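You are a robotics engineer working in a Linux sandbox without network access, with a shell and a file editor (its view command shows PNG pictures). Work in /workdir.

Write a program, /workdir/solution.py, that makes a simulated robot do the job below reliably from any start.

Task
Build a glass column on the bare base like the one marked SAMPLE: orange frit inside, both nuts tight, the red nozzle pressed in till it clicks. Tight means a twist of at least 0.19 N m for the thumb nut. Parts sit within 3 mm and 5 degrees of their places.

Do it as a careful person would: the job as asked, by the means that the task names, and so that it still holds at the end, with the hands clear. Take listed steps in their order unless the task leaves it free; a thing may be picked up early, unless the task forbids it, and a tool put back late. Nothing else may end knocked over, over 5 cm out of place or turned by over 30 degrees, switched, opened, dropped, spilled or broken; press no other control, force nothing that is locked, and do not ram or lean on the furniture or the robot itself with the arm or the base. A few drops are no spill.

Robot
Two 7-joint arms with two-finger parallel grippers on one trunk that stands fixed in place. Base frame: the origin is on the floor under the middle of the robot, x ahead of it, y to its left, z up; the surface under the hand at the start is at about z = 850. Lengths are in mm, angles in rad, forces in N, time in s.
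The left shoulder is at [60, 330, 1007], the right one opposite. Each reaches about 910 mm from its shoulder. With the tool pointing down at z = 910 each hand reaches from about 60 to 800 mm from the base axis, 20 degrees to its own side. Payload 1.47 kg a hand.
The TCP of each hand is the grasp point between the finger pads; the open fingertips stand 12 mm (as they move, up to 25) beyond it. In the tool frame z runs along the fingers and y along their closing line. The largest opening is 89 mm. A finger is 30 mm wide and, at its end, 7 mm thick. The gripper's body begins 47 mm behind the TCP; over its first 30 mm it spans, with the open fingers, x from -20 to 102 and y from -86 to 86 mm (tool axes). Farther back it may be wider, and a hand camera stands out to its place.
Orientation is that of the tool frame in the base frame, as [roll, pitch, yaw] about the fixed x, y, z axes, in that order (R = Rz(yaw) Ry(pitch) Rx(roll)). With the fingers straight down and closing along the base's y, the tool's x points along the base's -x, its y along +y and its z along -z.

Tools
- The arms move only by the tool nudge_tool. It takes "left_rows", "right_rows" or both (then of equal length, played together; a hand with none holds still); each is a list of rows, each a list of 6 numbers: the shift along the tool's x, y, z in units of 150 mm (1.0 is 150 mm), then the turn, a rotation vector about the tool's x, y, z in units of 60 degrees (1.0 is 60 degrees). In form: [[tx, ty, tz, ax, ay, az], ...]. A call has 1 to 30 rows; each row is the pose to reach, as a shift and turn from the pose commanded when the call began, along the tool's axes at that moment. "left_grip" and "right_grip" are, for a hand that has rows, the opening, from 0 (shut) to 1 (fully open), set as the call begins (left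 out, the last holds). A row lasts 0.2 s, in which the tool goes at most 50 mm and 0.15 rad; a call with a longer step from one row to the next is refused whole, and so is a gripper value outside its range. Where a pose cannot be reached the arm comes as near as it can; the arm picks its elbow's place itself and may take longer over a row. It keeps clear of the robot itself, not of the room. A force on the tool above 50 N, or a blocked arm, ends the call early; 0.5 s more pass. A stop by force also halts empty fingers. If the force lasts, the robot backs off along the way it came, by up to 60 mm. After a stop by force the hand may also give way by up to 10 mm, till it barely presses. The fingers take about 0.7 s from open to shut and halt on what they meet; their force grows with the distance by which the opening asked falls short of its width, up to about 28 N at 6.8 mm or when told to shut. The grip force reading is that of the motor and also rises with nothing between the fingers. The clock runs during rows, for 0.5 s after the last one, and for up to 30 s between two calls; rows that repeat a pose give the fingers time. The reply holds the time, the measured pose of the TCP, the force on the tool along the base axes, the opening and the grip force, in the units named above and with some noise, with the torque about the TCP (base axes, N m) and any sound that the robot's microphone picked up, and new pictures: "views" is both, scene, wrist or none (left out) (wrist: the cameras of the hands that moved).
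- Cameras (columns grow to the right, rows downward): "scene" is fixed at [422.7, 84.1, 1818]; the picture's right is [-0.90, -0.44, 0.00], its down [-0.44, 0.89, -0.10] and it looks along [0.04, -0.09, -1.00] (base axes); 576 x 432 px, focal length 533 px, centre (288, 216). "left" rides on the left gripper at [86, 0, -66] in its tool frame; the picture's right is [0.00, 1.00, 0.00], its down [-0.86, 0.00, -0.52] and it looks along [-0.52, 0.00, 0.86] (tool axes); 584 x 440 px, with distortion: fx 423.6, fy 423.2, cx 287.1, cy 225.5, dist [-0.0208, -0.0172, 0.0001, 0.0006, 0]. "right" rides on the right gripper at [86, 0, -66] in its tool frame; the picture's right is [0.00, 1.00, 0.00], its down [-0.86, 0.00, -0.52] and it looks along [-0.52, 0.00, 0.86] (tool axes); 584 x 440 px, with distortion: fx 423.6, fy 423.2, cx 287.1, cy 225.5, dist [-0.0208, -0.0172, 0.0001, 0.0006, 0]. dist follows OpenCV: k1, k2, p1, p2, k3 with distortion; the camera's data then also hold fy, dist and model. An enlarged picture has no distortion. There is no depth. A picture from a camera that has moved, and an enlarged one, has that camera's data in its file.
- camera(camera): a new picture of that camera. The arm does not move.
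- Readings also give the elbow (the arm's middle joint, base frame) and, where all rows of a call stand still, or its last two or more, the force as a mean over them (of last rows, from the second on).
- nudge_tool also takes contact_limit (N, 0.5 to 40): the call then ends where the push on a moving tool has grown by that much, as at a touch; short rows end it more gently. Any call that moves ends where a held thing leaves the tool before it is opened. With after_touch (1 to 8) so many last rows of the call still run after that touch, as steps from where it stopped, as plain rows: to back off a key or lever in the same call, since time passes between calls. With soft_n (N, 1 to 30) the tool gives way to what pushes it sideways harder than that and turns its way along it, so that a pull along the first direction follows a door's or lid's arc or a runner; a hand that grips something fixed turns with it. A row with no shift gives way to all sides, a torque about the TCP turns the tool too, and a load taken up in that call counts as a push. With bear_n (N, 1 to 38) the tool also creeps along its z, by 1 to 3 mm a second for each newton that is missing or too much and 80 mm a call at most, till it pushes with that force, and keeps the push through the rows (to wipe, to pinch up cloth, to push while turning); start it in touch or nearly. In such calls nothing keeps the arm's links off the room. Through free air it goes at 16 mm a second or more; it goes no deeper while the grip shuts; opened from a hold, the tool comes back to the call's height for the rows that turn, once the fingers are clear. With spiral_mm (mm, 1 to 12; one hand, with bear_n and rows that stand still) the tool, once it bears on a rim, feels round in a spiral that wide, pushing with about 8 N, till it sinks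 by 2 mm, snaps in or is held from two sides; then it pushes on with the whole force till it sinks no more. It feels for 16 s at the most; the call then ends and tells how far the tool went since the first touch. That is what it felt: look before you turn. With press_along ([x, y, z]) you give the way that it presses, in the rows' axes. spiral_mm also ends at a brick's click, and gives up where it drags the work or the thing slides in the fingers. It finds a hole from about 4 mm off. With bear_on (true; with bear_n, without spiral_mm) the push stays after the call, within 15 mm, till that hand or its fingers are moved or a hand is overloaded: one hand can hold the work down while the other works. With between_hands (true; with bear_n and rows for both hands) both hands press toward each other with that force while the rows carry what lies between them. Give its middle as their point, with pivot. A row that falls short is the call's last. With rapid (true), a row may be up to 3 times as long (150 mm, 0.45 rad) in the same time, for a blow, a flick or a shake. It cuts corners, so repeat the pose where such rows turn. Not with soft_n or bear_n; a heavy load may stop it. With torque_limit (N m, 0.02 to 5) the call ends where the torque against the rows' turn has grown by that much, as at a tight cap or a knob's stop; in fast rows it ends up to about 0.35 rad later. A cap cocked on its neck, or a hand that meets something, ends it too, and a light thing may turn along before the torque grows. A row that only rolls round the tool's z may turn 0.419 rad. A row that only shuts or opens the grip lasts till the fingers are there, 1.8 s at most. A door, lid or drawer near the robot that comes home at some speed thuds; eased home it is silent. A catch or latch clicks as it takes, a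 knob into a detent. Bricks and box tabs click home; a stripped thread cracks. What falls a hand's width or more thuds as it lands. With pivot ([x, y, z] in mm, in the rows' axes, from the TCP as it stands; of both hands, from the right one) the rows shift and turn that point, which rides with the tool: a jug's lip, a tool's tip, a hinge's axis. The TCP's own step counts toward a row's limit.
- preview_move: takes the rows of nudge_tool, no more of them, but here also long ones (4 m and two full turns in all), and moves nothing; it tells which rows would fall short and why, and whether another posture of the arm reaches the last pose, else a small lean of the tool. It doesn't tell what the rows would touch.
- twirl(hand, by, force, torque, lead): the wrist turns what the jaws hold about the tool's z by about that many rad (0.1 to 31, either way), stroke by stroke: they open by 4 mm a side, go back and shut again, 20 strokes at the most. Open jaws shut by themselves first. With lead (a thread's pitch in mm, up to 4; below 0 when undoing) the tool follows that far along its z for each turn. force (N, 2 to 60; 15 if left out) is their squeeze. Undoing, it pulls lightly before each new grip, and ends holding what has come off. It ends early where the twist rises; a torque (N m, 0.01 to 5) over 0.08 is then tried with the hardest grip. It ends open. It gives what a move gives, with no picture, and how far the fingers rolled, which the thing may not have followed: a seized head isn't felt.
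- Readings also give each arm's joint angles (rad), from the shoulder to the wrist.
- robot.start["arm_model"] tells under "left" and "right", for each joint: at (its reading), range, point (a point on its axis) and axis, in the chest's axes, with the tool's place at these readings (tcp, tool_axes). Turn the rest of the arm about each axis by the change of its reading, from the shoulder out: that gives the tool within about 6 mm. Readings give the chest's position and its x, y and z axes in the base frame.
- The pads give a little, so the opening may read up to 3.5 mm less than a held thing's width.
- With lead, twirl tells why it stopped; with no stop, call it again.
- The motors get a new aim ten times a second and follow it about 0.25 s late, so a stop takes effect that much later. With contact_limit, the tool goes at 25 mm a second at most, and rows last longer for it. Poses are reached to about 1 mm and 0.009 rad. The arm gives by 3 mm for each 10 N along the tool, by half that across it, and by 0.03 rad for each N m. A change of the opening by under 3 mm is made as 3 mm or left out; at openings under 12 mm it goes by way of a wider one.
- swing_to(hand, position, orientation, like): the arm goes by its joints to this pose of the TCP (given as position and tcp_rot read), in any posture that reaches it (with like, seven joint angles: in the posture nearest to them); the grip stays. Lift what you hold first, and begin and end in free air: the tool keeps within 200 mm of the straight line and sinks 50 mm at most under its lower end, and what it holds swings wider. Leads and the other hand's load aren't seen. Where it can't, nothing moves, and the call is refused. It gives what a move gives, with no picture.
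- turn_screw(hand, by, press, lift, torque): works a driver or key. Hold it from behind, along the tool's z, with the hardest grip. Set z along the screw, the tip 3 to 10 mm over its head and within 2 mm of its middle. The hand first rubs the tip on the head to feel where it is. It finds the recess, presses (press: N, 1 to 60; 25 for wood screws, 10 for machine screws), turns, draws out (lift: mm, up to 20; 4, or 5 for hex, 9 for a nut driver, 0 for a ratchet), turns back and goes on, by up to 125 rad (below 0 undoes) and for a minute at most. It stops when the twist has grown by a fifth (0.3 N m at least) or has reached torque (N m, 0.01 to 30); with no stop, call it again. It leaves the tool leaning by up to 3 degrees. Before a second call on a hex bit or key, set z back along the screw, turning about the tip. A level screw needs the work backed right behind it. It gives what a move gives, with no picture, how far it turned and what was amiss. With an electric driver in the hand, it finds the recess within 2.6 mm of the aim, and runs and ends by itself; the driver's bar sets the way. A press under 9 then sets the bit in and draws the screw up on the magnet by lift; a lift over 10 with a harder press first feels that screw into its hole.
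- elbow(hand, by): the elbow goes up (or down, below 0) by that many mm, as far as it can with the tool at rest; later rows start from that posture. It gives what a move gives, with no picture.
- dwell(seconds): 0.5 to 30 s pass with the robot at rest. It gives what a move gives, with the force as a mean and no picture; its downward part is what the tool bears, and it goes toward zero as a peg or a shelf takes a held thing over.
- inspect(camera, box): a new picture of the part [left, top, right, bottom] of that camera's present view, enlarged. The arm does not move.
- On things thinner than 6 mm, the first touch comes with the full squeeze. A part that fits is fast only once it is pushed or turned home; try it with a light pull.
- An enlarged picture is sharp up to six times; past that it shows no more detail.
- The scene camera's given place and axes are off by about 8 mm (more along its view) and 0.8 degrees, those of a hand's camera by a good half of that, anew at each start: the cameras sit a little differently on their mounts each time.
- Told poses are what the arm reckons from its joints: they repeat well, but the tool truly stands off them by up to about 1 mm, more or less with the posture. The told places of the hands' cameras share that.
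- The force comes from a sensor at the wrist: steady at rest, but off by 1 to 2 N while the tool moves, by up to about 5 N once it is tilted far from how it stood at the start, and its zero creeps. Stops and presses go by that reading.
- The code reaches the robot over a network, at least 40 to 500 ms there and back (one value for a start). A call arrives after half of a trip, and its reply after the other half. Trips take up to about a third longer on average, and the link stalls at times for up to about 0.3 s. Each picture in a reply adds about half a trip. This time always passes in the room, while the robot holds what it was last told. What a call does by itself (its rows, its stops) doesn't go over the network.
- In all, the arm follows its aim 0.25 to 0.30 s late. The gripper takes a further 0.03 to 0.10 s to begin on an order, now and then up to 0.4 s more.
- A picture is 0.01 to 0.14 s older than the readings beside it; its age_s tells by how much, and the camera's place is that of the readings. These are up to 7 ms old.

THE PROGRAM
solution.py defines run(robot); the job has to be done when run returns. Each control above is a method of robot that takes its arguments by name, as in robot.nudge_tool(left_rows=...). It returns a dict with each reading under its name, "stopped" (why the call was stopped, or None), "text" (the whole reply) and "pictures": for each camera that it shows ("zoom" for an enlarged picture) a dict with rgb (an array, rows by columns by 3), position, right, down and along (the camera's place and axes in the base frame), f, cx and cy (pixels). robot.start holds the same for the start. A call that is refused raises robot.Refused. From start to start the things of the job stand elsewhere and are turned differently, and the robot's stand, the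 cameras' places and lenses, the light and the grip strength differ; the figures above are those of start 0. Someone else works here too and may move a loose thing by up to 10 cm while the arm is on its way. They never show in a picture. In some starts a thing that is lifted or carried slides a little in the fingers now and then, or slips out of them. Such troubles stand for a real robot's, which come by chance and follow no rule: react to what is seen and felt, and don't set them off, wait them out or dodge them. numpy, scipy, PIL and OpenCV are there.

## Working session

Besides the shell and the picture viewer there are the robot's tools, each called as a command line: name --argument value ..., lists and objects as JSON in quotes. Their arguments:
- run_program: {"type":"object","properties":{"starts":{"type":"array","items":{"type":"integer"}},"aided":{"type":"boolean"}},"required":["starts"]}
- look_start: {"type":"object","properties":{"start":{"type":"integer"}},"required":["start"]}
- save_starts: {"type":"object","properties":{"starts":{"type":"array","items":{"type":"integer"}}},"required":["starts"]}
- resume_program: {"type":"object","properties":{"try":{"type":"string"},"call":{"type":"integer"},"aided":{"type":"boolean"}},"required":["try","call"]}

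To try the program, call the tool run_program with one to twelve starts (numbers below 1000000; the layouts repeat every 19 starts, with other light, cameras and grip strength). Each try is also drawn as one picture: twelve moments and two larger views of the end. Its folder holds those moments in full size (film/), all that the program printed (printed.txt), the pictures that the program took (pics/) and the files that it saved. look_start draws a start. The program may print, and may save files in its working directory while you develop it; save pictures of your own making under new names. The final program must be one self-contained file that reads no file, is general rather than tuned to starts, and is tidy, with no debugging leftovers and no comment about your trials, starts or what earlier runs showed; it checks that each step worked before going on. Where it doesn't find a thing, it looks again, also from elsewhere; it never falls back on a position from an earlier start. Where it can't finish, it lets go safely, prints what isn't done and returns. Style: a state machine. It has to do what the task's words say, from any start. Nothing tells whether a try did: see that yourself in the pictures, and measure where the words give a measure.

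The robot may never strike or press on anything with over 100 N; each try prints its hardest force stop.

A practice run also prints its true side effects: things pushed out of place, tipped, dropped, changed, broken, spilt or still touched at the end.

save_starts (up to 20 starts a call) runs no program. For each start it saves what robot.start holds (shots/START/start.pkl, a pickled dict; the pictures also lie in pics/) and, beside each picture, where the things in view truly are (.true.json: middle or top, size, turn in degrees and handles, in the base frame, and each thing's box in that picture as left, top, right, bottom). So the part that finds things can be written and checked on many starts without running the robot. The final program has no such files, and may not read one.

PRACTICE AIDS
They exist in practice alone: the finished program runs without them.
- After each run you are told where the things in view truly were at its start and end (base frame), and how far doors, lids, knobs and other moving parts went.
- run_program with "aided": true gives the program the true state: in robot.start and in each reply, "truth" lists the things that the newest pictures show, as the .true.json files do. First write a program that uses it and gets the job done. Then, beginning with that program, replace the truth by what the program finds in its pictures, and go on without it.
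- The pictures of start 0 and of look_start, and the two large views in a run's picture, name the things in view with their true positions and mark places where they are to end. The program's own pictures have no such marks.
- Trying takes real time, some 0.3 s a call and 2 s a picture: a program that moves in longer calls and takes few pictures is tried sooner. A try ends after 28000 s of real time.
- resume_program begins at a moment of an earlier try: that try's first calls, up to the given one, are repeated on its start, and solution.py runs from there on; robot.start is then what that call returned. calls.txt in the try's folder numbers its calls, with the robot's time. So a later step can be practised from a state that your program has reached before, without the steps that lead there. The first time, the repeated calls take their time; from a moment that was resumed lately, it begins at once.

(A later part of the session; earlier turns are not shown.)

```bash
cd /workdir; cat src/10_geometry.py src/20_shapes.py
```

```text
"""Builds a glass column on the bare base, like the sample.

The hand cameras survey the bench and are calibrated on what they see. Each part is then found
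by colour and shape, looked at from close by, picked up, measured in the fingers, lowered onto
its seat by sight and touch, and checked there. The thumb nuts are tightened in turns while the
other hand steadies the base, and the nozzle is pressed in until it clicks.

The job is the state machine ColumnBuilder at the end of this file.
"""

import copy
import dataclasses
import enum
import functools
import itertools

import cv2
import numpy as np
from scipy import ndimage
from scipy.spatial.transform import Rotation

X, Y, Z = np.eye(3)
DEG = np.pi / 180


# ---------------------------------------------------------------------------
# Geometry. A pose is a 4 x 4 matrix; lengths are in mm.
# ---------------------------------------------------------------------------

def length(v):
    return np.linalg.norm(v, axis=-1)


def unit(v):
    v = np.asarray(v, float)
    return v / np.maximum(length(v)[..., None], 1e-9)


def flat(v):
    return v * (X + Y)


def turn(vector):
    return Rotation.from_rotvec(vector).as_matrix()


def turn_vector(rotation):
    return Rotation.from_matrix(rotation).as_rotvec()


def angle(a, b):
    return float(np.arccos(np.clip(unit(a) @ unit(b), -1, 1)))


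def swing(a, b):
    """The rotation vector of the shortest turn from direction a to b."""
    return unit(np.cross(a, b)) * angle(a, b)


def heading(azimuth):
    return np.array([np.cos(azimuth), np.sin(azimuth), 0.0])


def azimuth_of(v):
    return float(np.arctan2(v[1], v[0]))


def pose(position=(0, 0, 0), rotation=np.eye(3)):
    result = np.eye(4)
    result[:3, :3] = rotation
    result[:3, 3] = position
    return result


def turning(vector):
    return pose(rotation=turn(vector))


def inverse(p):
    return pose(-p[:3, :3].T @ p[:3, 3], p[:3, :3].T)


def shifted(p, by):
    return pose(p[:3, 3] + by, p[:3, :3])


def nudged(p, step):
    """The pose after a shift and a turn about its own origin, both along the base's axes."""
    return pose(p[:3, 3] + step[:3], turn(step[3:]) @ p[:3, :3])


def step_between(a, b):
    """The step that nudges pose a into pose b."""
    return np.r_[b[:3, 3] - a[:3, 3], turn_vector(b[:3, :3] @ a[:3, :3].T)]


def apply(p, points):
    return np.asarray(points) @ p[:3, :3].T + p[:3, 3]


def lattice(*axes):
    return np.stack(np.meshgrid(*axes, indexing="ij"), -1).reshape(-1, len(axes)).astype(float)


# ---------------------------------------------------------------------------
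# Shapes, used both to recognise things and to keep clear of them.
# ---------------------------------------------------------------------------

def segment(a, b, step):
    """Points along a straight edge, each with the edge's direction."""
    a, b = np.asarray(a, float), np.asarray(b, float)
    count = max(1, int(round(length(b - a) / step)))
    share = (np.arange(count)[:, None] + 0.5) / count
    return np.hstack([a + share * (b - a), np.tile(unit(b - a), (count, 1))])


class Box:
    def __init__(self, low, high):
        self.middle = (np.array(low, float) + high) / 2
        self.half = abs(np.array(high, float) - low) / 2
        self.corners = self.middle + self.half * lattice(*[(-1, 1)] * 3)

    def moved(self, by):
        return Box(self.middle + by - self.half, self.middle + by + self.half)

    def depth(self, points):
        return (self.half - abs(points - self.middle)).min(-1)

    def creases(self):
        return [segment(a, b, 2.5) for a, b in itertools.combinations(self.corners, 2)
                if np.count_nonzero(a - b) == 1]

    def flanks(self, eye):
        return []

    def skin(self, step):
        points = lattice(*[np.linspace(-1, 1, int(np.ceil(2 * h / step)) + 1) for h in self.half])
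        return self.middle + self.half * points[abs(points).max(1) == 1]


class Lathe:
    """A turned shape: (radius, z) pairs from the bottom up, about an upright axis at x."""

    def __init__(self, *profile, x=0.0):
        self.radii, self.levels = np.array(profile, float).T
        self.foot = x * X
        self.corners = np.vstack([self.circle(r, z, 24)[:, :3] for r, z in profile])

    def moved(self, by):
        return Lathe(*zip(self.radii, self.levels + by[2]), x=self.foot[0] + by[0])

    def circle(self, radius, level, count):
        around = np.arange(count) * 2 * np.pi / count
        out = np.c_[np.cos(around), np.sin(around), 0 * around]
        return np.hstack([self.foot + radius * out + level * Z, np.cross(Z, out)])

    def depth(self, points):
        x, y, z = np.moveaxis(points - self.foot, -1, 0)
        return np.min([np.interp(z, self.levels, self.radii) - np.hypot(x, y),
                       z - self.levels[0], self.levels[-1] - z], axis=0)

    def creases(self):
        return [self.circle(r, z, int(12 + 3 * r)) for r, z in zip(self.radii, self.levels)]

    def flanks(self, eye):
        """The lines along which the straight stretches are seen edge on from the eye."""
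        lines = []
        toward = flat(eye - self.foot)
        for radius, next_radius, low, high in zip(self.radii, self.radii[1:],
                                                  self.levels, self.levels[1:]):
            if radius == next_radius and radius < length(toward):
                for side in (-1, 1):
                    way = heading(azimuth_of(toward) + side * np.arccos(radius / length(toward)))
                    foot = self.foot + radius * way
                    lines.append(segment(foot + low * Z, foot + high * Z, 1 + (high - low) / 70))
        return lines

    def skin(self, step):
        low, high = self.levels[[0, -1]]
        return np.vstack([self.circle(np.interp(z, self.levels, self.radii), z, 24)[:, :3]
                          for z in np.linspace(low, high, int(np.ceil((high - low) / step)) + 1)])


class Solid:
    """A union of boxes and turned shapes, less its bores."""

    def __init__(self, *pieces, bores=(), clear=False):
        self.pieces, self.bores, self.clear = pieces, tuple(bores), clear
        self.corners = np.vstack([piece.corners for piece in pieces])
        self.radius = length(self.corners).max()

    def joined(self, other, at):
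        return Solid(*self.pieces, *[piece.moved(at) for piece in other.pieces],
                     bores=[*self.bores, *[bore.moved(at) for bore in other.bores]])

    def creases(self):
        return np.vstack([line for piece in self.pieces + self.bores for line in piece.creases()])

    def skin(self):
        return np.vstack([piece.skin(4) for piece in self.pieces])

    def hulls(self, place):
        """The corners of each convex piece, with the solid at that pose."""
        return [apply(place, piece.corners) for piece in self.pieces]

    def edges(self, eye):
        """Points and directions of the edges that are in sight from the eye."""
        lines = np.vstack([self.creases] + [line for piece in self.pieces + self.bores
                                            for line in piece.flanks(eye)])
        if not self.clear:
            steps = np.geomspace(0.5, 2 * self.radius, 12 + int(self.radius / 4))
            sight = lines[:, :3] + steps[:, None, None] * unit(eye - lines[:, :3])
            inside = np.any([piece.depth(sight) > 0.05 for piece in self.pieces], axis=0)
            for bore in self.bores:
                inside &= bore.depth(sight) < -0.05
            lines = lines[~inside.any(0)]
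        return lines[:, :3], lines[:, 3:]


def tip_reach(opening):
    """How far the fingertips stand beyond the TCP; the fingers swing on 55 mm links."""
    return np.sqrt(55 ** 2 - (opening / 2 - 9) ** 2) - 30.0


@functools.lru_cache(maxsize=None)
def fingers(opening):
    """The fingers with their links, in the tool frame."""
    half, tip = opening / 2, tip_reach(opening)
    return Solid(*[Box((-width, side * inner, tip - back), (width, side * outer, tip - front))
                   for side in (-1, 1) for width, inner, outer, front, back in
                   ((15.5, half, half + 7, 0, 39), (8, half + 7, half + 13.5, 7, 39),
                    (15, half, half + 20, 38, 74), (9, half + 20, half + 34, 49, 74),
                    (7, half + 34, 56 + 0.68 * half, 57, 90))])


@functools.lru_cache(maxsize=None)
def hand(opening):
    """The fingers, the gripper's body, the camera and the arm's last link, in the tool frame."""
    return Solid(*fingers(opening).pieces,
                 Box((-25, -50, -72), (25, 50, -48)), Box((-29, -50, -98), (29, 50, -72)),
                 Box((-38, -50, -150), (38, 50, -98)), Box((-56, -17, -115), (-30, 17, -79)),
                 Box((38, -6, -120), (74, 6, -86)), Box((73, -15, -96), (105, 15, -62)),
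                 Lathe((50, -300), (50, -150)))


WRIST = Lathe((15, -65), (45, -50), (65, -15), (65, 15))


# ---------------------------------------------------------------------------
# The parts, and the order in which they go together.
# ---------------------------------------------------------------------------

ROD_X = 33.0            # each rod stands this far from the column's axis
NUT_HOME = 140.0        # a tight nut's middle over that of the base plate
THREAD_PITCH = 1.0
TIGHT_TWIST = 0.3       # N m, safely over the 0.19 that makes a thumb nut tight


def at_rods(*profile):
    return [Lathe(*profile, x=x) for x in (-ROD_X, ROD_X)]


@dataclasses.dataclass(frozen=True, eq=False)
class Kind:
    """A kind of thing. Its frame lies in its middle, with z up as it sits in the column."""
    name: str
    colour: str
    solid: Solid
    width: float = 0.0          # between the pads
    squeeze: float = 7.0        # by how much the grip is asked to fall short of the width
    tip_levels: tuple = ()      # the z down to which the fingertips may reach, the best first
    round: bool = True
    reversible: bool = False    # the same either way up


PLATE = Box((-56, -42, -7), (56, 42, 7))
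BARE_BASE = Solid(PLATE, *at_rods((3, 7), (3, 147), (2, 148)))
BASE = Kind("base", "slate", Solid(PLATE), round=False)
BOARD = Kind("parts board", "grey", Solid(Box((-80, -80, -8), (80, 80, 8))), round=False)
OUTLET = Kind("outlet block", "white",
              Solid(Box((-45, -16, -16), (45, 16, 0)), Lathe((7.5, 0), (7.5, 14.5), (6, 16)),
                    bores=at_rods((3.3, -16), (3.3, 0))),
              width=32, tip_levels=(-12, -8, -5), round=False)
RING = Kind("seal ring", "black",
            Solid(Lathe((13.9, -3.8), (13.9, 3.8)), bores=[Lathe((8, -3.8), (8, 3.8))]),
            width=28, squeeze=3.5, tip_levels=(-2.5, -1.5), reversible=True)
TUBE = Kind("glass tube", "glass",
            Solid(Lathe((12, -42.5), (12, 42.5)), bores=[Lathe((7.9, -42.5), (7.9, 42.5))],
                  clear=True),
            width=24, squeeze=6, tip_levels=(15, 25), reversible=True)
FRIT = Kind("frit", "orange", Solid(Lathe((6, -8), (7.2, -6.8), (7.2, 6.8), (6, 8))),
            width=14.4, squeeze=5, tip_levels=(-1.5, 1), reversible=True)
INLET = Kind("inlet block", "blue",
             Solid(Box((-45, -16, -4), (45, 16, 12)), Lathe((6, -12), (7.5, -10.5), (7.5, -4)),
                   bores=[*at_rods((3.3, -4), (3.3, 12)), Lathe((2.8, 2), (2.8, 12))]),
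             width=32, tip_levels=(-1, 3, 6, 7.5), round=False)
NUT = Kind("thumb nut", "black",
           Solid(Lathe((12.3, -3.4), (12.3, 7.9)), Lathe((6.7, -8), (6.7, -3.4)),
                 bores=[Lathe((3.5, -8), (3.5, 7.9))]),
           width=25, squeeze=9, tip_levels=(-4, -1, 2))
NOZZLE = Kind("nozzle", "red",
              Solid(Lathe((7, -7.5), (7, 12.5), (4.2, 15.5)), Lathe((2.55, -15.3), (2.55, -7.5))),
              width=14, tip_levels=(-3, 1, 4))


@dataclasses.dataclass(frozen=True, eq=False)
class Fitting:
    """How a part goes onto the column, in the frame of the base plate."""
    kind: Kind
    seat: np.ndarray    # where its middle comes to rest
    entry: float        # the height over the seat at which it meets what guides it
    release: float = 0  # the height over the seat at which it should be let go
    slide: float = 2    # the greatest height over the seat from which it gets home alone


FITTINGS = (
    Fitting(OUTLET, 23 * Z, entry=141, release=38, slide=50),
    Fitting(RING, 27 * Z, entry=16, release=0.5, slide=8),
    Fitting(TUBE, 73.5 * Z, entry=8),
    Fitting(FRIT, 47 * Z, entry=77, release=72, slide=74),
    Fitting(INLET, 120 * Z, entry=32),
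    Fitting(NUT, 145.7 * Z - ROD_X * X, entry=10.3, slide=3),
    Fitting(NUT, 145.7 * Z + ROD_X * X, entry=10.3, slide=3),
    Fitting(NOZZLE, 139.5 * Z, entry=8),
)


def assembly(fittings):
    """The base with those parts on it."""
    solid = BARE_BASE
    for fitting in fittings:
        middle = flat(fitting.seat) + NUT_HOME * Z if fitting.kind is NUT else fitting.seat
        solid = solid.joined(fitting.kind.solid, middle)
    return solid


@dataclasses.dataclass(eq=False)
class Thing:
    kind: Kind
    pose: np.ndarray
    score: float = 0.0  # how well the pictures bear it out; 0 while it is missing

    @property
    def middle(self):
        return self.pose[:3, 3]

    @property
    def tilt(self):
        tilt = angle(self.pose[:3, 2], Z)
        return min(tilt, np.pi - tilt) if self.kind.reversible else tilt

    def hulls(self):
        return self.kind.solid.hulls(self.pose)
```

```bash
cd /workdir; cat src/30_views.py src/35_find.py
```

```text
# ---------------------------------------------------------------------------
# Pictures, and fitting shapes to them.
# ---------------------------------------------------------------------------

# Ranges of lightness, redness and blueness, see View.shades.
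COLOURS = {
    "bench": ((-0.22, 0.16), (-0.022, 0.3), (-0.2, 0.045)),
    "glass": ((-0.3, 0.03), (-0.09, -0.016), (-0.05, 0.075)),
    "grey": ((-0.2, 0.16), (-0.1, -0.01), (0.075, 0.22)),
    "white": ((0.13, 2), (-0.1, 0.03), (0.03, 0.22)),
    "slate": ((-1.2, -0.25), (-0.24, -0.075), (0.1, 0.34)),
    "black": ((-4, -0.56), (-0.09, 0.09), (-0.12, 0.22)),
    "blue": ((-2, 0.1), (-2, -0.15), (0.36, 2)),
    "red": ((-3, -0.3), (0.45, 3), (-0.25, 0.3)),
    "orange": ((-2, 0.2), (0.3, 0.95), (-3, -0.38)),
}


def blur(image, sigma):
    return cv2.GaussianBlur(np.asarray(image, np.float32), (0, 0), sigma)


def dilate(image, radius):
    disc = cv2.getStructuringElement(cv2.MORPH_ELLIPSE, (2 * radius + 1,) * 2)
    return cv2.dilate(image, disc)


def sample(image, pixels):
    return cv2.remap(image, pixels.astype(np.float32), None, cv2.INTER_LINEAR)


def fill_hull(image, pixels, value):
    outline = cv2.convexHull(np.int32(np.round(16 * np.clip(pixels, -2e4, 2e4))))
    cv2.fillConvexPoly(image, outline, float(value), shift=4)


class Camera:
    """What is learned about a camera: how it is off its told place, and its colour cast."""

    def __init__(self):
        self.correction = np.eye(4)
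        self.bench_tint = np.zeros(3)


class View:
    """One picture, undistorted, with the place that it was taken from."""

    def __init__(self, picture, camera, covers=()):
        self.camera = camera
        self.covers = covers        # hulls of what is in the way: the fingers and their load
        self.lens = np.array([[picture["f"], 0, picture["cx"] - 0.5],
                              [0, picture.get("fy", picture["f"]), picture["cy"] - 0.5],
                              [0, 0, 1]])
        self.rgb = np.ascontiguousarray(picture["rgb"], np.uint8)
        if picture.get("dist") is not None:
            self.rgb = cv2.undistort(self.rgb, self.lens, np.array(picture["dist"], float))
        axes = np.c_[picture["right"], picture["down"], picture["along"]]
        self.told = pose(picture["position"], turn(turn_vector(axes)))
        self.size = np.array(self.rgb.shape[1::-1])

    @property
    def pose(self):
        return self.told @ self.camera.correction

    def project(self, points):
        seen = apply(inverse(self.pose), points) @ self.lens.T
        return seen[..., :2] / np.maximum(seen[..., 2:], 1.0)

    def pixel_mm(self, point):
        return max(apply(inverse(self.pose), point)[2], 1.0) / self.lens[0, 0]

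    def planes(self, pixels, normals):
        """For lines in the picture, the normals of their planes through the camera."""
        return unit(np.c_[normals, -(normals * pixels).sum(1)] @ self.lens)

    def silhouette(self, hulls, margin):
        image = np.zeros(self.rgb.shape[:2], np.uint8)
        for corners in hulls:
            if apply(inverse(self.pose), corners)[:, 2].min() > 5:
                fill_hull(image, self.project(corners), 1)
        return dilate(image, margin) > 0

    def clear(self):
        """The pixels that show the room rather than the hand."""
        return np.pad(~self.silhouette(self.covers, 7)[3:-3, 3:-3], 3)

    def uncovered(self):
        """The same view, for looking at what is in the hand."""
        view = copy.copy(self)
        view.clear = np.pad(np.ones_like(self.clear)[3:-3, 3:-3], 3)
        return view

    def shows(self, pixels):
        columns, rows = np.moveaxis(np.clip(pixels, 0, self.size - 1).astype(int), -1, 0)
        return self.clear[rows, columns]

    def slopes(self):
        """The colour gradients along columns and rows, in units of the picture's grain."""
        smooth = blur(self.rgb, 0.7)
        across, down = cv2.Scharr(smooth, -1, 1, 0), cv2.Scharr(smooth, -1, 0, 1)
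        grain = np.float32(max(np.median(length(across[::3, ::3])), 8.0))
        return across / grain, down / grain

    def contrast(self, pixels, across):
        """For rows of pixels, the slope across their edges, and how clearly it is an edge's."""
        dx, dy = (sample(slope, pixels) for slope in self.slopes)
        cos, sin = across.T[..., None, None].astype(np.float32)
        strength = length(dx * cos + dy * sin)
        return strength, np.maximum(strength - 2 * length(dy * cos - dx * sin) - 0.5, 0)

    def shades(self):
        """Lightness, redness and blueness against the bench nearby, as logarithms."""
        colour = np.log(blur(self.rgb, 0.8) + 8) - self.camera.bench_tint.astype(np.float32)
        light = colour.mean(-1, keepdims=True)
        bench = length(colour - light)[..., None] < 0.035
        level = np.percentile(light[bench] if bench.mean() > 0.03 else light, 70)
        bench = (bench & (abs(light - level) < 0.35)).astype(np.float32)
        coarse = cv2.resize(np.dstack([bench * (colour - level), bench]), None, fx=0.125, fy=0.125,
                            interpolation=cv2.INTER_AREA)
        coarse = blur(coarse, 3.5) + 0.05 * blur(coarse, 12)
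        colour -= level + cv2.resize(coarse[..., :3] / (coarse[..., 3:] + 1e-3), tuple(self.size))
        red, green, blue = np.moveaxis(colour, -1, 0)
        return np.dstack([green, red - green, blue - green])

    def mask(self, colour):
        low, high = np.array(COLOURS[colour], float).T
        return (cv2.inRange(self.shades, low, high) > 0) & self.clear


@dataclasses.dataclass
class Match:
    """Points of a shape, each paired with the plane of sight in which it was seen."""
    view: View
    points: np.ndarray
    planes: np.ndarray
    weights: np.ndarray

    def terms(self, place, slack):
        """Misses in mm, their weights, and their derivatives by the thing's and camera's pose."""
        camera = self.view.pose
        world = apply(place, self.points)
        local = apply(inverse(camera), world)
        planes = self.planes @ camera[:3, :3].T
        miss = (self.planes * local).sum(1)
        pixel = self.view.pixel_mm(place[:3, 3])
        weights = self.weights / (1 + (miss / max(slack, 0.5 * pixel)) ** 2) ** 2
        return (miss, weights / (0.03 + 0.1 * pixel) ** 2,
                np.c_[planes, np.cross(world - place[:3, 3], planes)],
                -np.c_[self.planes, np.cross(local, self.planes)])


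def visible_edges(solid, place, view):
    return solid.edges(apply(inverse(place), view.pose[:3, 3]))


def project_edges(view, points, directions, place):
    """The pixels of edge points, and the directions across their edges in the picture."""
    pixels = view.project(apply(place, points))
    along = unit(view.project(apply(place, points + 0.1 * directions)) - pixels)
    return pixels, along[:, ::-1] * [1, -1]


def match_edges(view, points, directions, place, span):
    """Pair edge points with the nearest clear edge in the picture, up to span mm across."""
    pixels, across = project_edges(view, points, directions, place)
    span = min(max(span / view.pixel_mm(place[:3, 3]), 1.2), 100)
    offsets = np.arange(-int(span) - 2, int(span) + 3)
    strength, clarity = view.contrast(pixels[:, None] + offsets[:, None] * across[:, None], across)
    before, here, after = strength[:, :-2], strength[:, 1:-1], strength[:, 2:]
    found = offsets[1:-1] + 0.5 * (after - before) / np.maximum(2 * here - before - after, 1e-6)
    clarity = clarity[:, 1:-1] * (here >= np.maximum(before, after))
    nearness = np.exp(-np.minimum((found / span) ** 2, 50))
    best = np.arange(len(points)), np.argmax(nearness * clarity / (clarity + 8), axis=1)
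    weights = (nearness * clarity / (clarity + 1))[best] * view.shows(pixels)
    seen = pixels + np.clip(found[best], -2 * span, 2 * span)[:, None] * across
    return Match(view, points, view.planes(seen, across), weights / len(points))


def leeway(across, height, tilt, spin):
    """How firmly a fit is held to its first guess: the inverse variances of a pose."""
    return np.diag(1 / np.array([across, across, height, tilt, tilt, spin]) ** 2)


def improve(place, matches, slack, guess, firmness):
    """One robust least-squares step toward the matches."""
    normal, pull = firmness.copy(), firmness @ step_between(guess, place)
    for match in matches:
        miss, weights, slope, _ = match.terms(place, slack)
        normal += slope.T * weights @ slope
        pull += slope.T @ (weights * miss)
    return nudged(place, -np.linalg.solve(normal, pull))


def edge_support(solid, place, views):
    """The share of the shape's edges that the pictures show."""
    found = shown = 0.0
    for view in views:
        points, directions = visible_edges(solid, place, view)
        found += match_edges(view, points, directions, place, 0.6).weights.sum()
        shown += view.shows(view.project(apply(place, points))).mean()
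    return found / max(shown, 0.3)


def fit_edges(solid, guess, views, firmness, span=2.5):
    """The pose near the guess that lays the shape's edges on the pictures', and its support."""
    place = guess
    for stage in np.geomspace(span, 0.5, 3):
        edges = [visible_edges(solid, place, view) for view in views]
        for _ in range(3):
            matches = [match_edges(view, *edge, place, stage) for view, edge in zip(views, edges)]
            for _ in range(2):
                place = improve(place, matches, 0.7 * stage, guess, firmness)
    return place, edge_support(solid, place, views)


def scan_edges(solid, guess, views, shifts):
    """The guess after that shift at which most of its edges meet some, and a rough score."""
    scores = np.zeros(len(shifts))
    for view in views:
        points, directions = visible_edges(solid, guess, view)
        across = project_edges(view, points, directions, guess)[1]
        pixels = view.project(apply(guess, points)[:, None] + shifts)
        clarity = view.contrast(pixels, across)[1] * view.shows(pixels)
        scores += (clarity / (clarity + 2)).mean(0) / len(views)
    return shifted(guess, shifts[scores.argmax()]), scores.max()


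# ---------------------------------------------------------------------------
# Finding things in pictures taken from several sides.
# ---------------------------------------------------------------------------

class Grid:
    """Square cells over all that the hands can reach; x runs down the rows, y along them."""

    LOW, SIZE = np.array([100.0, -650.0]), np.array([900, 1300])

    def __init__(self, step):
        self.step = step
        self.shape = tuple(int(n) for n in self.SIZE / step)
        self.first = self.LOW + step / 2

    def cells(self, points):
        return (points[..., :2] - self.first) / self.step

    def point(self, cell, level):
        return np.r_[self.first + self.step * np.asarray(cell), level]

    def gather(self, views, images, levels):
        """For each level and cell, the sum over the views of what the images show there."""
        total = np.zeros((len(levels), *self.shape), np.float32)
        rows, columns = np.ogrid[:self.shape[0], :self.shape[1]]
        for view, image in zip(views, images):
            image = np.float32(image & view.clear)
            for layer, level in zip(total, levels):
                warp = view.lens @ inverse(view.pose)[:3] @ [
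                    [0, self.step, self.first[0]], [self.step, 0, self.first[1]],
                    [0, 0, level], [0, 0, 1]]
                ahead = warp[2, 0] * columns > -warp[2, 1] * rows - warp[2, 2]
                layer += ahead * cv2.warpPerspective(image, warp, self.shape[::-1],
                                                     flags=cv2.INTER_LINEAR | cv2.WARP_INVERSE_MAP)
        return total


def views_of(kind, middle, views, most=6):
    """The nearest views that show the whole of a thing at that place."""
    radius = 15 if kind is TUBE else 0.8 * kind.solid.radius
    outline = middle + radius * np.array([0 * X, X, -X, Y, -Y])
    shares = [view.shows(view.project(outline)).mean() for view in views]
    least = 1 if shares.count(1) >= 3 else 0.5
    return sorted([view for view, share in zip(views, shares) if share >= least],
                  key=lambda view: view.pixel_mm(middle))[:most]


def colour_spots(kind, views, bench_level):
    """Places where the views agree on a patch of the kind's colour and size, the best first."""
    grid, glass = Grid(2.5), kind is TUBE
    levels = bench_level + (np.arange(6, 84, 9) if glass else np.arange(3, 48, 4))
    masks = [view.mask(kind.colour) for view in views]
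    voters = [mask | view.mask("bench") if glass else view.clear
              for view, mask in zip(views, masks)]
    votes = grid.gather(views, masks, levels) / (grid.gather(views, voters, levels) + 1)
    size = (5 if glass else 0.35 * kind.solid.radius) / grid.step
    plan = votes.mean(0) if glass else (votes ** 2).max(0)
    contrast = blur(plan, size) - blur(plan, 2.5 * size)
    peaks = np.argwhere((contrast == ndimage.maximum_filter(contrast, int(3 * size) + 2))
                        & (contrast > 0.05))
    spots, reach = [], int(2.5 * size)
    for i, j in sorted(peaks, key=lambda peak: -contrast[tuple(peak)]):
        column = votes[:, max(i - reach, 0):i + reach + 1, max(j - reach, 0):j + reach + 1]
        level = np.average(levels, weights=(column ** 3).sum((1, 2)) ** 3 + 1e-9)
        spots.append(grid.point((i, j), level))
    return spots


def colour_patch(kind, middle, view):
    """The pixels of the kind's colour round a place, and which of them are not cut off."""
    radius = (kind.solid.radius + 8) / view.pixel_mm(middle)
    centre = view.project(middle)
    corner = np.maximum(centre - radius, 0).astype(int)
    window = tuple(slice(low, low + int(2 * radius) + 2) for low in corner[::-1])
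    mask = ndimage.binary_opening(view.mask(kind.colour)[window])
    labels = ndimage.label(mask)[0][mask]
    pixels = np.argwhere(mask)[:, ::-1] + corner
    apart = length(pixels - centre)
    near = np.bincount(labels[apart < 0.6 * radius], minlength=labels.max(initial=0) + 1)
    keep = (near[labels] > max(0.2 * near.max(), 15)) & (apart < radius)
    whole = (apart < radius - 1.5) & ndimage.binary_erosion(view.clear[window], iterations=2)[mask]
    return pixels[keep], whole[keep]


def outline_planes(kind, middle, view):
    """Planes of sight that graze the kind's colour patch, with their weights."""
    ways = np.array([heading(a)[:2] for a in np.arange(20) * np.pi / 10])
    pixels, whole = colour_patch(kind, middle, view)
    if not len(pixels):
        return np.zeros((len(ways), 3)), np.zeros(len(ways))
    outmost = np.argmax(pixels @ ways.T, axis=0)
    return (view.planes(pixels[outmost] + 0.3 * ways, ways) @ view.pose[:3, :3].T,
            1.0 * whole[outmost])


def attitudes(kind):
    """Rotations that sample the ways in which the kind may lie."""
    if kind.round:
        return [turn(yaw * DEG * Z) @ turn(tilt * DEG * Y)
                for tilt in range(0, 91 if kind.reversible else 181, 45)
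                for yaw in range(0, 360 if tilt % 180 else 1, 45)]
    leans = [roll * DEG * X for roll in range(0, 360, 45)] + [side * 90 * DEG * Y for side in (-1, 1)]
    return [turn(yaw * DEG * Z) @ turn(lean) for lean in leans for yaw in range(0, 180, 45)]


def squaring(place):
    """The least turn that sets one of the pose's axes plumb."""
    axis = place[:3, np.argmax(abs(place[2, :3]))]
    return swing(axis * np.sign(axis[2]), Z)


def outline_fits(kind, middle, views):
    """Poses at which the kind's outline matches its colour patches, with their mean miss in mm."""
    planes, weights = zip(*[outline_planes(kind, middle, view) for view in views])
    offsets = np.concatenate([p @ view.pose[:3, 3] for p, view in zip(planes, views)])
    planes, weights = np.vstack(planes), np.concatenate(weights)
    fits = []
    for rotation in attitudes(kind) if weights.mean() > 0.3 else ():
        place = pose(middle, rotation)
        firmness = leeway(10, 10, 0.002 if length(squaring(place)) < DEG else 0.15, 0.3)
        for slack in np.geomspace(10, 1.5, 9):
            corners = apply(place, kind.solid.corners)
            touching = corners[np.argmax(corners @ planes.T, axis=0)]
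            miss = (touching * planes).sum(1) - offsets
            trust = weights / (1 + (miss / slack) ** 2) ** 2 / len(views)
            slope = np.c_[planes, np.cross(touching - place[:3, 3], planes)]
            place = nudged(place, -np.linalg.solve(slope.T * trust @ slope + firmness,
                                                   slope.T @ (trust * miss)))
        fits.append((place, np.average(np.minimum(abs(miss), 4), weights=weights)))
    distinct = []
    for place, miss in sorted(fits, key=lambda fit: fit[1]):
        if miss < 3.3 and not any(alike(kind, place, other) for other, _ in distinct):
            distinct.append((place, miss))
    return distinct


def alike(kind, a, b):
    """Whether two poses put the kind in about the same attitude."""
    along = a[:3, 2] @ b[:3, 2]
    return ((abs(along) if kind.reversible else along) > np.cos(8 * DEG)
            and (kind.round or abs(a[:3, 0] @ b[:3, 0]) > np.cos(8 * DEG)))


def refit(kind, guess, views, span=2.5):
    """The thing near a guessed pose; one that stands nearly square is taken to stand square."""
    place, score = fit_edges(kind.solid, guess, views, leeway(5, 1.5, 0.1, 0.1), span)
    if length(squaring(place)) < (8 if kind.round else 4) * DEG:
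        square = nudged(place, np.r_[0, 0, 0, squaring(place)])
        place, score = fit_edges(kind.solid, square, views, leeway(5, 1.5, 1e-4, 0.1), 1.0)
    return Thing(kind, place, score)


def recognise(kind, middle, views, hover):
    """The thing that best explains the views of a place.

    hover(kind, pose) tells how far a thing would be from resting on anything.
    """
    views = views_of(kind, middle, views)
    best = Thing(kind, pose(middle))
    if len(views) < 2:
        return best
    fits = outline_fits(kind, middle, views)
    if kind.round:
        fits.append((pose(middle), 0.0 if kind is TUBE else 1.0))
    shifts = lattice(*[np.arange(-6, 6.1, 1.5)] * 2, [0])
    guesses = []
    for place, miss in fits:
        if abs(hover(kind, place)) > 2:
            place = shifted(place, -hover(kind, place) * Z)
        place, score = scan_edges(kind.solid, place, views, shifts)
        guesses.append((score - 0.04 * miss, miss, place))
    for _, miss, guess in sorted(guesses, key=lambda guess: -guess[0])[:4]:
        thing = refit(kind, guess, views)
        thing.score -= (0.04 * miss + 0.01 * thing.tilt + 0.05 * length(squaring(thing.pose))
                        + 0.04 * max(abs(hover(kind, thing.pose)) - 2.5, 0))
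        best = max(best, thing, key=lambda thing: thing.score)
    return best


def find_slabs(kind, views, bench_level):
    """Plates of that kind lying on the bench, told by their rims: the rest may be covered."""
    grid, half = Grid(2.5), kind.solid.pieces[0].half
    top = [bench_level + 1.5 * half[2]]
    votes = (grid.gather(views, [view.mask(kind.colour) for view in views], top)[0]
             / (grid.gather(views, [view.clear for view in views], top)[0] + 0.5))
    offsets = grid.step * lattice(*[np.arange(-55, 56)] * 2, [0])
    rotations, scores = [turn(yaw * DEG * Z) for yaw in range(0, 180, 3)], []
    for rotation in rotations:
        depth = (half - abs(offsets @ rotation))[:, :2].min(1).reshape(111, 111)
        rim, beyond = abs(depth - 5) < 5, abs(depth + 6) < 5
        scores.append(cv2.filter2D(votes, -1, rim / rim.sum() - beyond / beyond.sum()))
    best, turned = np.max(scores, axis=0), np.argmax(scores, axis=0)
    slabs = []
    for cell in np.argwhere((best == ndimage.maximum_filter(best, 45)) & (best > 0.25)):
        guess = pose(grid.point(cell, bench_level + half[2]), rotations[turned[tuple(cell)]])
        slabs.append(refit(kind, guess, views_of(kind, guess[:3, 3], views), 4))
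    return slabs
```

```bash
cd /workdir; cat src/40_calib.py src/45_near.py src/50_bench.py src/70_plan.py
```

```text
# ---------------------------------------------------------------------------
# Calibration of the cameras.
# ---------------------------------------------------------------------------

MOUNT = pose((86, 0, -66), turn(-0.5433 * Y) @ turn(np.pi / 2 * Z))     # camera in the tool frame


def finger_outline(opening):
    """The straight edges of the open fingers that a hand camera sees against the bench."""
    half, tip = opening / 2, tip_reach(opening)
    ends = [((-15, half, tip - 13), (-15, half, tip - 6)),
            ((-10, half, tip - 1), (10, half, tip - 1)),
            ((16, half + 7, tip - 13), (16, half + 7, tip - 5))]
    lines = np.vstack([segment(np.multiply(a, mirror), np.multiply(b, mirror), 0.5)
                       for a, b in ends for mirror in ((1, 1, 1), (1, -1, 1))])
    return lines[:, :3], lines[:, 3:]


def calibrate_on_fingers(views, opening):
    """Seat a hand camera by its own fingers, which are what stays dark in all its pictures."""
    camera = views[0].camera
    brightest = np.sort([view.rgb.mean(-1) for view in views], axis=0)[-2:].mean(0)
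    dark, light = np.percentile(brightest, [4, 40])
    cutout = np.clip(2 * (brightest - dark) / (light - dark) - 0.5, 0, 1)
    view = View({"rgb": np.dstack([255 * cutout] * 3), "f": 1, "cx": 0, "cy": 0,
                 **dict(zip(("right", "down", "along", "position"), MOUNT[:3].T))}, camera)
    view.lens = views[0].lens
    camera.correction, tool = np.eye(4), np.eye(4)
    for span in (16, 16, 12, 8, 6, 4, 2, 1, 0.5):
        match = match_edges(view, *finger_outline(opening), tool, span)
        for _ in range(3):
            tool = improve(tool, [match], span, np.eye(4), leeway(10, 10, 0.004, 0.004))
    camera.correction = inverse(MOUNT) @ inverse(tool) @ MOUNT
    return match


def calibrate_colour(views):
    """The bench makes up most of what is bright in the pictures."""
    colours = np.log(np.vstack([view.rgb[::4, ::4].reshape(-1, 3) for view in views]) + 8.0)
    light = colours.mean(1, keepdims=True)
    tints = (colours - light)[light[:, 0] > np.percentile(light, 55)]
    tint = np.median(tints[tints[:, 2] < np.percentile(tints[:, 2], 70)], axis=0)
    views[0].camera.bench_tint = np.median(tints[abs(tints - tint).max(1) < 0.04], axis=0)


def match_middle(thing, view, span):
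    pixels, whole = colour_patch(thing.kind, thing.middle, view)
    centre = pixels.mean(0) if len(pixels) else np.zeros(2)
    return Match(view, np.zeros((2, 3)), view.planes(centre, np.eye(2)),
                 np.full(2, 0.1 * (len(pixels) > 0 and whole.all())))


def match_shape(thing, view, span):
    return match_edges(view, *visible_edges(thing.kind.solid, thing.pose, view), thing.pose, span)


def calibrate_on_things(things, views, finger_matches, matcher, spans):
    """Refine the hand cameras' seats and the things' poses together."""
    cameras = [match.view.camera for match in finger_matches]
    count = 6 * (len(cameras) + len(things))
    for span in spans:
        pairs = [(match, None) for match in finger_matches]
        pairs += [(matcher(thing, view, span), index) for index, thing in enumerate(things)
                  for view in views_of(thing.kind, thing.middle, views, len(views))]
        for _ in range(2):
            normal = np.kron(np.eye(count // 6), leeway(5, 5, 0.1, 0.1))
            pull = np.zeros(count)
            for match, index in pairs:
                place = np.eye(4) if index is None else things[index].pose
                miss, weights, by_thing, slope = match.terms(place, span)
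                columns = 6 * cameras.index(match.view.camera) + np.arange(6)
                if index is not None:
                    columns = np.r_[columns, 6 * (len(cameras) + index) + np.arange(6)]
                    slope = np.c_[slope, by_thing]
                normal[np.ix_(columns, columns)] += slope.T * weights @ slope
                pull[columns] += slope.T @ (weights * miss)
            steps = -np.linalg.solve(normal, pull).reshape(-1, 6)
            for camera, step in zip(cameras, steps):
                camera.correction = camera.correction @ pose(step[:3], turn(step[3:]))
            for thing, step in zip(things, steps[len(cameras):]):
                thing.pose = nudged(thing.pose, step)


def calibrate(bench, views_by_hand, openings):
    """Calibrate the hand cameras on their fingers, then on colour patches, then on edges."""
    finger_matches = list(map(calibrate_on_fingers, views_by_hand, openings))
    for views in views_by_hand:
        calibrate_colour(views)
    views = sum(views_by_hand, [])
    patches = [Thing(kind, pose(spot)) for kind, count in ((FRIT, 1), (NOZZLE, 1), (NUT, 3), (INLET, 1))
               for spot in colour_spots(kind, views, bench.level)[:count]]
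    calibrate_on_things(patches, views, finger_matches, match_middle, (8, 5, 3, 2))
    bench.take_stock(views)
    things = [thing for thing in (bench.base, bench.board, *bench.loose)
              if thing.score and thing.kind is not TUBE]
    calibrate_on_things(things, views, finger_matches, match_shape, (2, 1, 0.7, 0.5))
    feet = [np.vstack(thing.hulls())[:, 2].min() for thing in things]
    bench.level = float(np.median([foot for foot in feet if abs(foot - bench.level) < 8] + [bench.level]))


# ---------------------------------------------------------------------------
# Looking at a part in the fingers and on the column.
# ---------------------------------------------------------------------------

def fit_in_hand(load, view):
    """A held thing's pose in the tool frame. It can only slide and turn between the pads."""
    tool, solid, views = view.told @ inverse(MOUNT), load.kind.solid, [view.uncovered()]
    axes = np.kron(np.eye(2), tool[:3, :3])
    firmness = axes @ np.diag(1 / np.array([1.0, 0.3, 1.0, 0.003, 0.03, 0.003]) ** 2) @ axes.T
    slides = lattice(np.arange(-12, 12.1), [0], np.arange(-12, 12.1)) @ tool[:3, :3].T
    scans = [scan_edges(solid, nudged(tool @ load.pose, np.r_[0, 0, 0, pitch * DEG * tool[:3, 1]]),
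                        views, slides) for pitch in range(-24, 25, 6)]
    place, score = fit_edges(solid, tool @ load.pose, views, firmness, 1.5)
    stake = score + 0.04
    for guess, _ in sorted(scans, key=lambda scan: -scan[1])[:3]:
        slid = fit_edges(solid, guess, views, firmness, 1.5)
        if slid[1] > stake:
            place, score = slid
            stake = score
    return Thing(load.kind, inverse(tool) @ place, score)


def fit_on_column(fitting, base, views):
    """The part at its seat, or wherever it has stuck on the way down to it."""
    kind = fitting.kind
    seat = base @ pose(fitting.seat)
    heights = lattice([0], [0], np.arange(-6 if kind is NUT else 0, fitting.entry + 1))
    stuck, _ = scan_edges(kind.solid, seat, views, heights)
    seated, stuck = refit(kind, seat, views, 1.5), refit(kind, stuck, views, 1.5)
    return stuck if stuck.score > seated.score + 0.03 else seated


# ---------------------------------------------------------------------------
# What is known about the bench.
# ---------------------------------------------------------------------------

TALLEST = 240.0     # what is not known about a place is taken to be this high


def convincing(thing):
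    """Glass shows fewer of its edges than other things do."""
    return thing.score > (0.2 if thing.kind is TUBE else 0.35)


def sighted_edge(picture, level):
    """The x of the bench's near edge, from a picture of the scene camera."""
    view = View(picture, Camera())
    points = lattice(np.arange(150, 900, 5), np.arange(-500, 500, 5), [level])
    points = points[view.shows(view.project(points))]
    columns, rows = view.project(points).astype(int).T
    colours = np.log(blur(view.rgb, 1.5) + 1)[rows, columns]
    colours -= np.median(colours[(points[:, 0] > 500) & (abs(points[:, 1]) < 300)], axis=0)
    light = colours.mean(1)
    on_bench = (abs(light) < 0.3) & (length(colours - light[:, None]) < 0.05)
    return np.percentile(points[on_bench, 0], 2) - 10


class Relief:
    """The height of everything on the bench, as it is and widened by some margins."""

    GRID = Grid(1.0)

    def __init__(self, level, hulls, clutter=None):
        self.ceiling = level + 175      # higher than a finished column
        known = np.full(self.GRID.shape, level, np.float32)
        for corners in sorted(hulls, key=lambda corners: corners[:, 2].max()):
            fill_hull(known, self.GRID.cells(corners)[:, ::-1], corners[:, 2].max())
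        layers = [known]
        if clutter is not None:
            for growth in (2, 4, 8):
                layers.append(dilate(np.maximum(layers[-1], clutter + np.float32(level)), growth))
        self.heights = np.dstack(layers)

    def gaps(self, points):
        """How far the points could sink together, for each of the margins."""
        cells = np.clip(np.rint(self.GRID.cells(points)), 0, np.array(self.GRID.shape) - 1)
        rows, columns = cells.astype(int).T
        return np.array([(points[:, 2] - layer).min() for layer in self.heights[rows, columns].T])

    def crowding(self, points):
        """What it costs to come near things; infinite where a known one is in the way."""
        known, *widened = np.maximum(-self.gaps(points), 0)
        return np.inf if known else (np.sign(widened) + np.divide(widened, 20)) @ [3, 1, 0.3]

    def lift(self, points):
        """How far the points must rise to be in free air."""
        return max(0, self.ceiling - points[:, 2].min(), 15 - self.gaps(points)[-1])


class Bench:
    def __init__(self):
        self.level = 850.0
        self.near_edge = 0.0
        self.base, self.sample, self.board = (Thing(kind, np.eye(4)) for kind in (BASE, BASE, BOARD))
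        self.loose = [Thing(fitting.kind, np.eye(4)) for fitting in FITTINGS]
        self.fitted = []            # the fittings that are done
        self.clutter = np.full(Relief.GRID.shape, TALLEST, np.float32)     # of unknown things
        self.skyline = self.relief()

    def seat(self, fitting):
        """The pose in which a part is to rest, straight under the place where it enters."""
        entrance = apply(self.base.pose, fitting.seat + fitting.entry * Z)
        return pose(entrance - fitting.entry * Z, turn(azimuth_of(self.base.pose[:3, 0]) * Z))

    def hulls(self, without=()):
        shapes = [(self.base, assembly(self.fitted)), (self.sample, assembly(FITTINGS))]
        shapes += [(thing, thing.kind.solid) for thing in (self.board, *self.loose)]
        return [hull for thing, solid in shapes if thing.score and thing not in without
                for hull in solid.hulls(thing.pose)]

    def relief(self, without=()):
        return Relief(self.level, self.hulls(without), self.clutter)

    def candidates(self, kind, views):
        """Things of that kind that the views show, resting on the bench, the board or the base."""
        ground = Relief(self.level, self.hulls(self.loose))

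        def hover(kind, place):
            points = apply(place, kind.solid.skin)
            return max(ground.gaps(points)[0], 0) + min(points[:, 2].min() - self.level, 0)

        spots = colour_spots(kind, views, self.level)[:10 if kind.colour == "black" else 6]
        return [recognise(kind, spot, views, hover) for spot in spots]

    @staticmethod
    def is_sample(base, views):
        """Only the sample has a red nozzle on top."""
        top = apply(base.pose, FITTINGS[-1].seat)
        red = [sample(np.float32(view.mask("red")), view.project(top)[None, None]).item()
               for view in views if view.shows(view.project(top))]
        return sum(red) > 0.4 * len(red)

    @staticmethod
    def assign(things, candidates):
        """Give each thing the best candidate of its kind whose place no other one takes up."""
        for found in sorted(candidates, key=lambda found: -found.score):
            taken = any(thing.score and length(flat(thing.middle - found.middle)) < 12
                        for thing in things)
            wanted = [thing for thing in things if thing.kind is found.kind and not thing.score]
            if wanted and not taken and convincing(found):
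                wanted[0].pose, wanted[0].score = found.pose, found.score

    def sight_base(self, views):
        """Refine the base's pose; it counts as missing unless the last view shows it."""
        base = self.base
        solid = assembly(fitting for fitting in self.fitted if fitting.kind not in (TUBE, FRIT))
        guess = pose(flat(base.middle) + (self.level + PLATE.half[2]) * Z,
                     turn(azimuth_of(base.pose[:3, 0]) * Z))
        shifts = lattice(*[np.arange(-7.5, 7.6, 1.25)] * 2, [0])
        guess, _ = max((scan_edges(solid, guess @ turning(yaw * DEG * Z), views, shifts)
                        for yaw in (0, -3, 3)), key=lambda scan: scan[1])
        base.pose, _ = fit_edges(solid, guess, views, leeway(5, 1.5, 0.003, 0.1))
        base.score = edge_support(solid, base.pose, views[-1:])
        base.score *= convincing(base)

    def take_stock(self, views):
        """Find everything anew."""
        for thing in (self.base, self.sample, self.board, *self.loose):
            thing.score = 0.0
        self.assign([self.board], find_slabs(BOARD, views, self.level))
        bases = find_slabs(BASE, views, self.level)
        self.assign([self.sample], [base for base in bases if self.is_sample(base, views)])
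        self.assign([self.base], [base for base in bases if not self.is_sample(base, views)])
        if self.base.score:
            near = views_of(BASE, self.base.middle, views)
            self.sight_base(near[::-1])
            self.base.pose = max((self.base.pose, self.base.pose @ turning(np.pi * Z)),
                                 key=lambda place: edge_support(assembly(self.fitted), place, near))
        kinds = dict.fromkeys(part.kind for part in self.loose)
        self.assign(self.loose, [found for kind in kinds for found in self.candidates(kind, views)])

    def map_clutter(self, views):
        """Carve out the space through which bare bench or known things were seen."""
        grid, heights = Grid(5.0), np.arange(10, TALLEST + 1, 10)
        bare = grid.gather(views, [view.mask("bench") for view in views], [self.level])[0]
        top = bare > 0.7 * grid.gather(views, [view.clear for view in views], [self.level])[0] + 0.1
        rows, columns = np.nonzero(ndimage.binary_opening(top, iterations=4))
        corner = grid.point((rows.min(initial=999), columns.min(initial=999)), self.level)
        empty = []
        for view in views:
            edges = np.hypot(*[length(slope) for slope in view.slopes]) > 5
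            other = ndimage.binary_opening(~view.mask("bench") & view.clear) | edges
            other &= ~view.silhouette(self.hulls(), 7)
            empty.append(dilate(np.uint8(other), 4) == 0)
        free = grid.gather(views, empty, self.level + heights)
        seen = grid.gather(views, [view.clear for view in views], self.level + heights)
        stacked = np.logical_and.accumulate(free <= 0.3 * seen + 0.1).sum(0)
        near_row, end_column = grid.cells(corner).astype(int) + 4
        stacked[:near_row] = stacked[:, :end_column] = 0       # off the bench there is only floor
        solid = dilate(np.uint8(stacked > 4), 2) * (stacked > 1)      # shadows and stains stay low
        self.clutter = np.kron(10 * stacked * solid, np.ones((5, 5))).astype(np.float32)
        self.skyline = self.relief()


# ---------------------------------------------------------------------------
# Choosing a hand, a grip and a place to take a part to.
# ---------------------------------------------------------------------------

HOVER = 35.0        # the hand takes its last look at a part from this far over the grasp


@dataclasses.dataclass
class Transfer:
    arm: Arm
    load: Thing             # the part as it sits in the tool frame
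    source: np.ndarray      # the part's pose where it is taken
    goal: np.ndarray        # the part's pose where it is to rest
    direct: bool            # onto the column, rather than to a better place on the bench


def grips(kind):
    """Ways to hold the kind: a cost, and its pose in the tool frame."""
    tip = tip_reach(kind.width)
    for pitch in np.array([0, 20, -20, 35, -35, 48, -48, 60, 75, 90, 105, 120]) * DEG:
        rotation = turn(-pitch * Y) @ turn(np.pi * X)
        up = rotation[:, 2]
        cost = 3 * abs(pitch) + 2 * (pitch != 0) + (pitch < 0)
        low_corner = np.array([-15 * np.sign(pitch), 0, tip])
        pinch = np.array([-10 * np.sign(pitch), 0, tip - 5])
        for rank, level in enumerate(kind.tip_levels):
            yield cost + rank, pose(pinch + ((low_corner - pinch) @ up - level) * up, rotation)
        yield cost + 8, pose((tip - 3) * Z - (kind.tip_levels[0] + 5) * up, rotation)


def variants(kind, place):
    """The poses that leave a thing of that kind looking the same."""
    if not kind.round:
        return [place, place @ turning(np.pi * Z)]
    place = place @ turning(azimuth_of(place[2, :3]) * Z) if abs(place[2, 2]) < 0.99 else place
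    return [place @ turning(flip * Y) @ turning(spin * DEG * Z)
            for flip in (0, np.pi)[:1 + kind.reversible] for spin in range(0, 360, 15)]


def way_out(tool):
    """The steepest way along which open fingers slide off a part."""
    return unit(Z - tool[2, 1] * tool[:3, 1])


class Planner:
    """Weighs transfers of one part against the bench as it is now."""

    def __init__(self, bench, arms, part, fitting):
        self.bench, self.arms, self.part, self.fitting = bench, arms, part, fitting
        self.kind = part.kind
        self.relief = bench.relief(without=[part])
        self.surroundings = bench.relief(without=[part, bench.base])

    def roomy_opening(self, arm, tool):
        """The widest opening round the part that leaves the fingers room."""
        def gap(extra):
            return self.relief.gaps(arm.bulk(tool, self.kind.width + extra))[0]

        enough = min(gap(0) - 0.3, 1)
        return self.kind.width + next((extra for extra in (14, 10, 7) if gap(extra + 4) > enough), 4)

    def pick_cost(self, arm, load, source):
        tool = source @ inverse(load.pose)
        hover = shifted(tool, HOVER * way_out(tool))
        cost = arm.reach.strain(tool) + 3 * abs(tool[2, 1])
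        if cost + arm.reach.strain(hover) == np.inf:
            return np.inf
        opening = self.kind.width + 5
        return cost + self.relief.crowding(np.vstack([arm.bulk(shifted(tool, 1.5 * Z), opening),
                                                      arm.bulk(hover, opening)]))

    def put_cost(self, arm, load, goal, direct):
        tool = goal @ inverse(load.pose)
        if arm.reach.strain(tool) == np.inf:
            return np.inf
        if not direct:
            return (arm.reach.strain(shifted(tool, HOVER * Z))
                    + self.relief.crowding(arm.bulk(shifted(tool, Z), self.kind.width + 5, load)))
        low = shifted(tool, (self.fitting.slide if arm.load else self.fitting.release) * Z)
        shut, opened = (arm.bulk(low, self.kind.width + extra) for extra in (0, 10))
        if self.relief.gaps(shut)[0] < 0:
            return np.inf
        return (arm.reach.strain(arm.raised(tool, self.kind.width, load))
                + 2 * (self.relief.gaps(opened)[0] < 0) + self.surroundings.crowding(opened))

    def free_spots(self):
        """The roomiest places on the bench that both hands reach."""
        level = self.bench.level
        room = cv2.distanceTransform(np.uint8(self.relief.heights[..., 1] < level + 1), cv2.DIST_L2, 5)
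        spots = lattice(self.bench.near_edge + np.arange(60, 300, 15), np.arange(-240, 241, 15), [level])
        farthest = np.max([length(flat(spots - arm.reach.shoulder)) for arm in self.arms], axis=0)
        worth = (np.minimum(room[tuple(Relief.GRID.cells(spots).astype(int).T)], 70)
                 - 0.5 * np.maximum(farthest - 620, 0))
        return spots[np.argsort(-worth)[:3]]

    def resting_places(self, tilt):
        rotation = turn(tilt * Y)
        height = -apply(pose(rotation=rotation), self.kind.solid.corners)[:, 2].min()
        return [pose(spot + height * Z, turn(yaw * DEG * Z) @ rotation)
                for spot in self.free_spots for yaw in range(0, 360, 30)]

    def best(self, holds, goals, direct):
        best, least = None, np.inf
        for cost, arm, load, source in holds:
            for goal in goals if cost < least else ():
                total = cost + self.put_cost(arm, load, goal, direct)
                if total < least:
                    best, least = Transfer(arm, load, source, goal, direct), total
        return best

    def holds(self):
        """The cheapest way to take the part for each hand and grip, or the way it is held."""
        if any(arm.load for arm in self.arms):
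            return [(0, arm, arm.load, None) for arm in self.arms if arm.load]
        holds, sources = [], variants(self.kind, self.part.pose)
        for arm, (cost, held) in itertools.product(self.arms, grips(self.kind)):
            load = Thing(self.kind, held)
            costs = [self.pick_cost(arm, load, source) for source in sources]
            holds.append((cost + min(costs), arm, load, sources[np.argmin(costs)]))
        return sorted(holds, key=lambda hold: hold[0])

    def to_column(self, holds):
        return self.best(holds, variants(self.kind, self.bench.seat(self.fitting)), True)

    def to_bench(self, holds):
        """Stand the part upright if that can be done, else lay it on its side."""
        lying = self.resting_places(np.pi / 2) + self.resting_places(-np.pi / 2)
        return self.best(holds, self.resting_places(0), False) or self.best(holds, lying, False)
```

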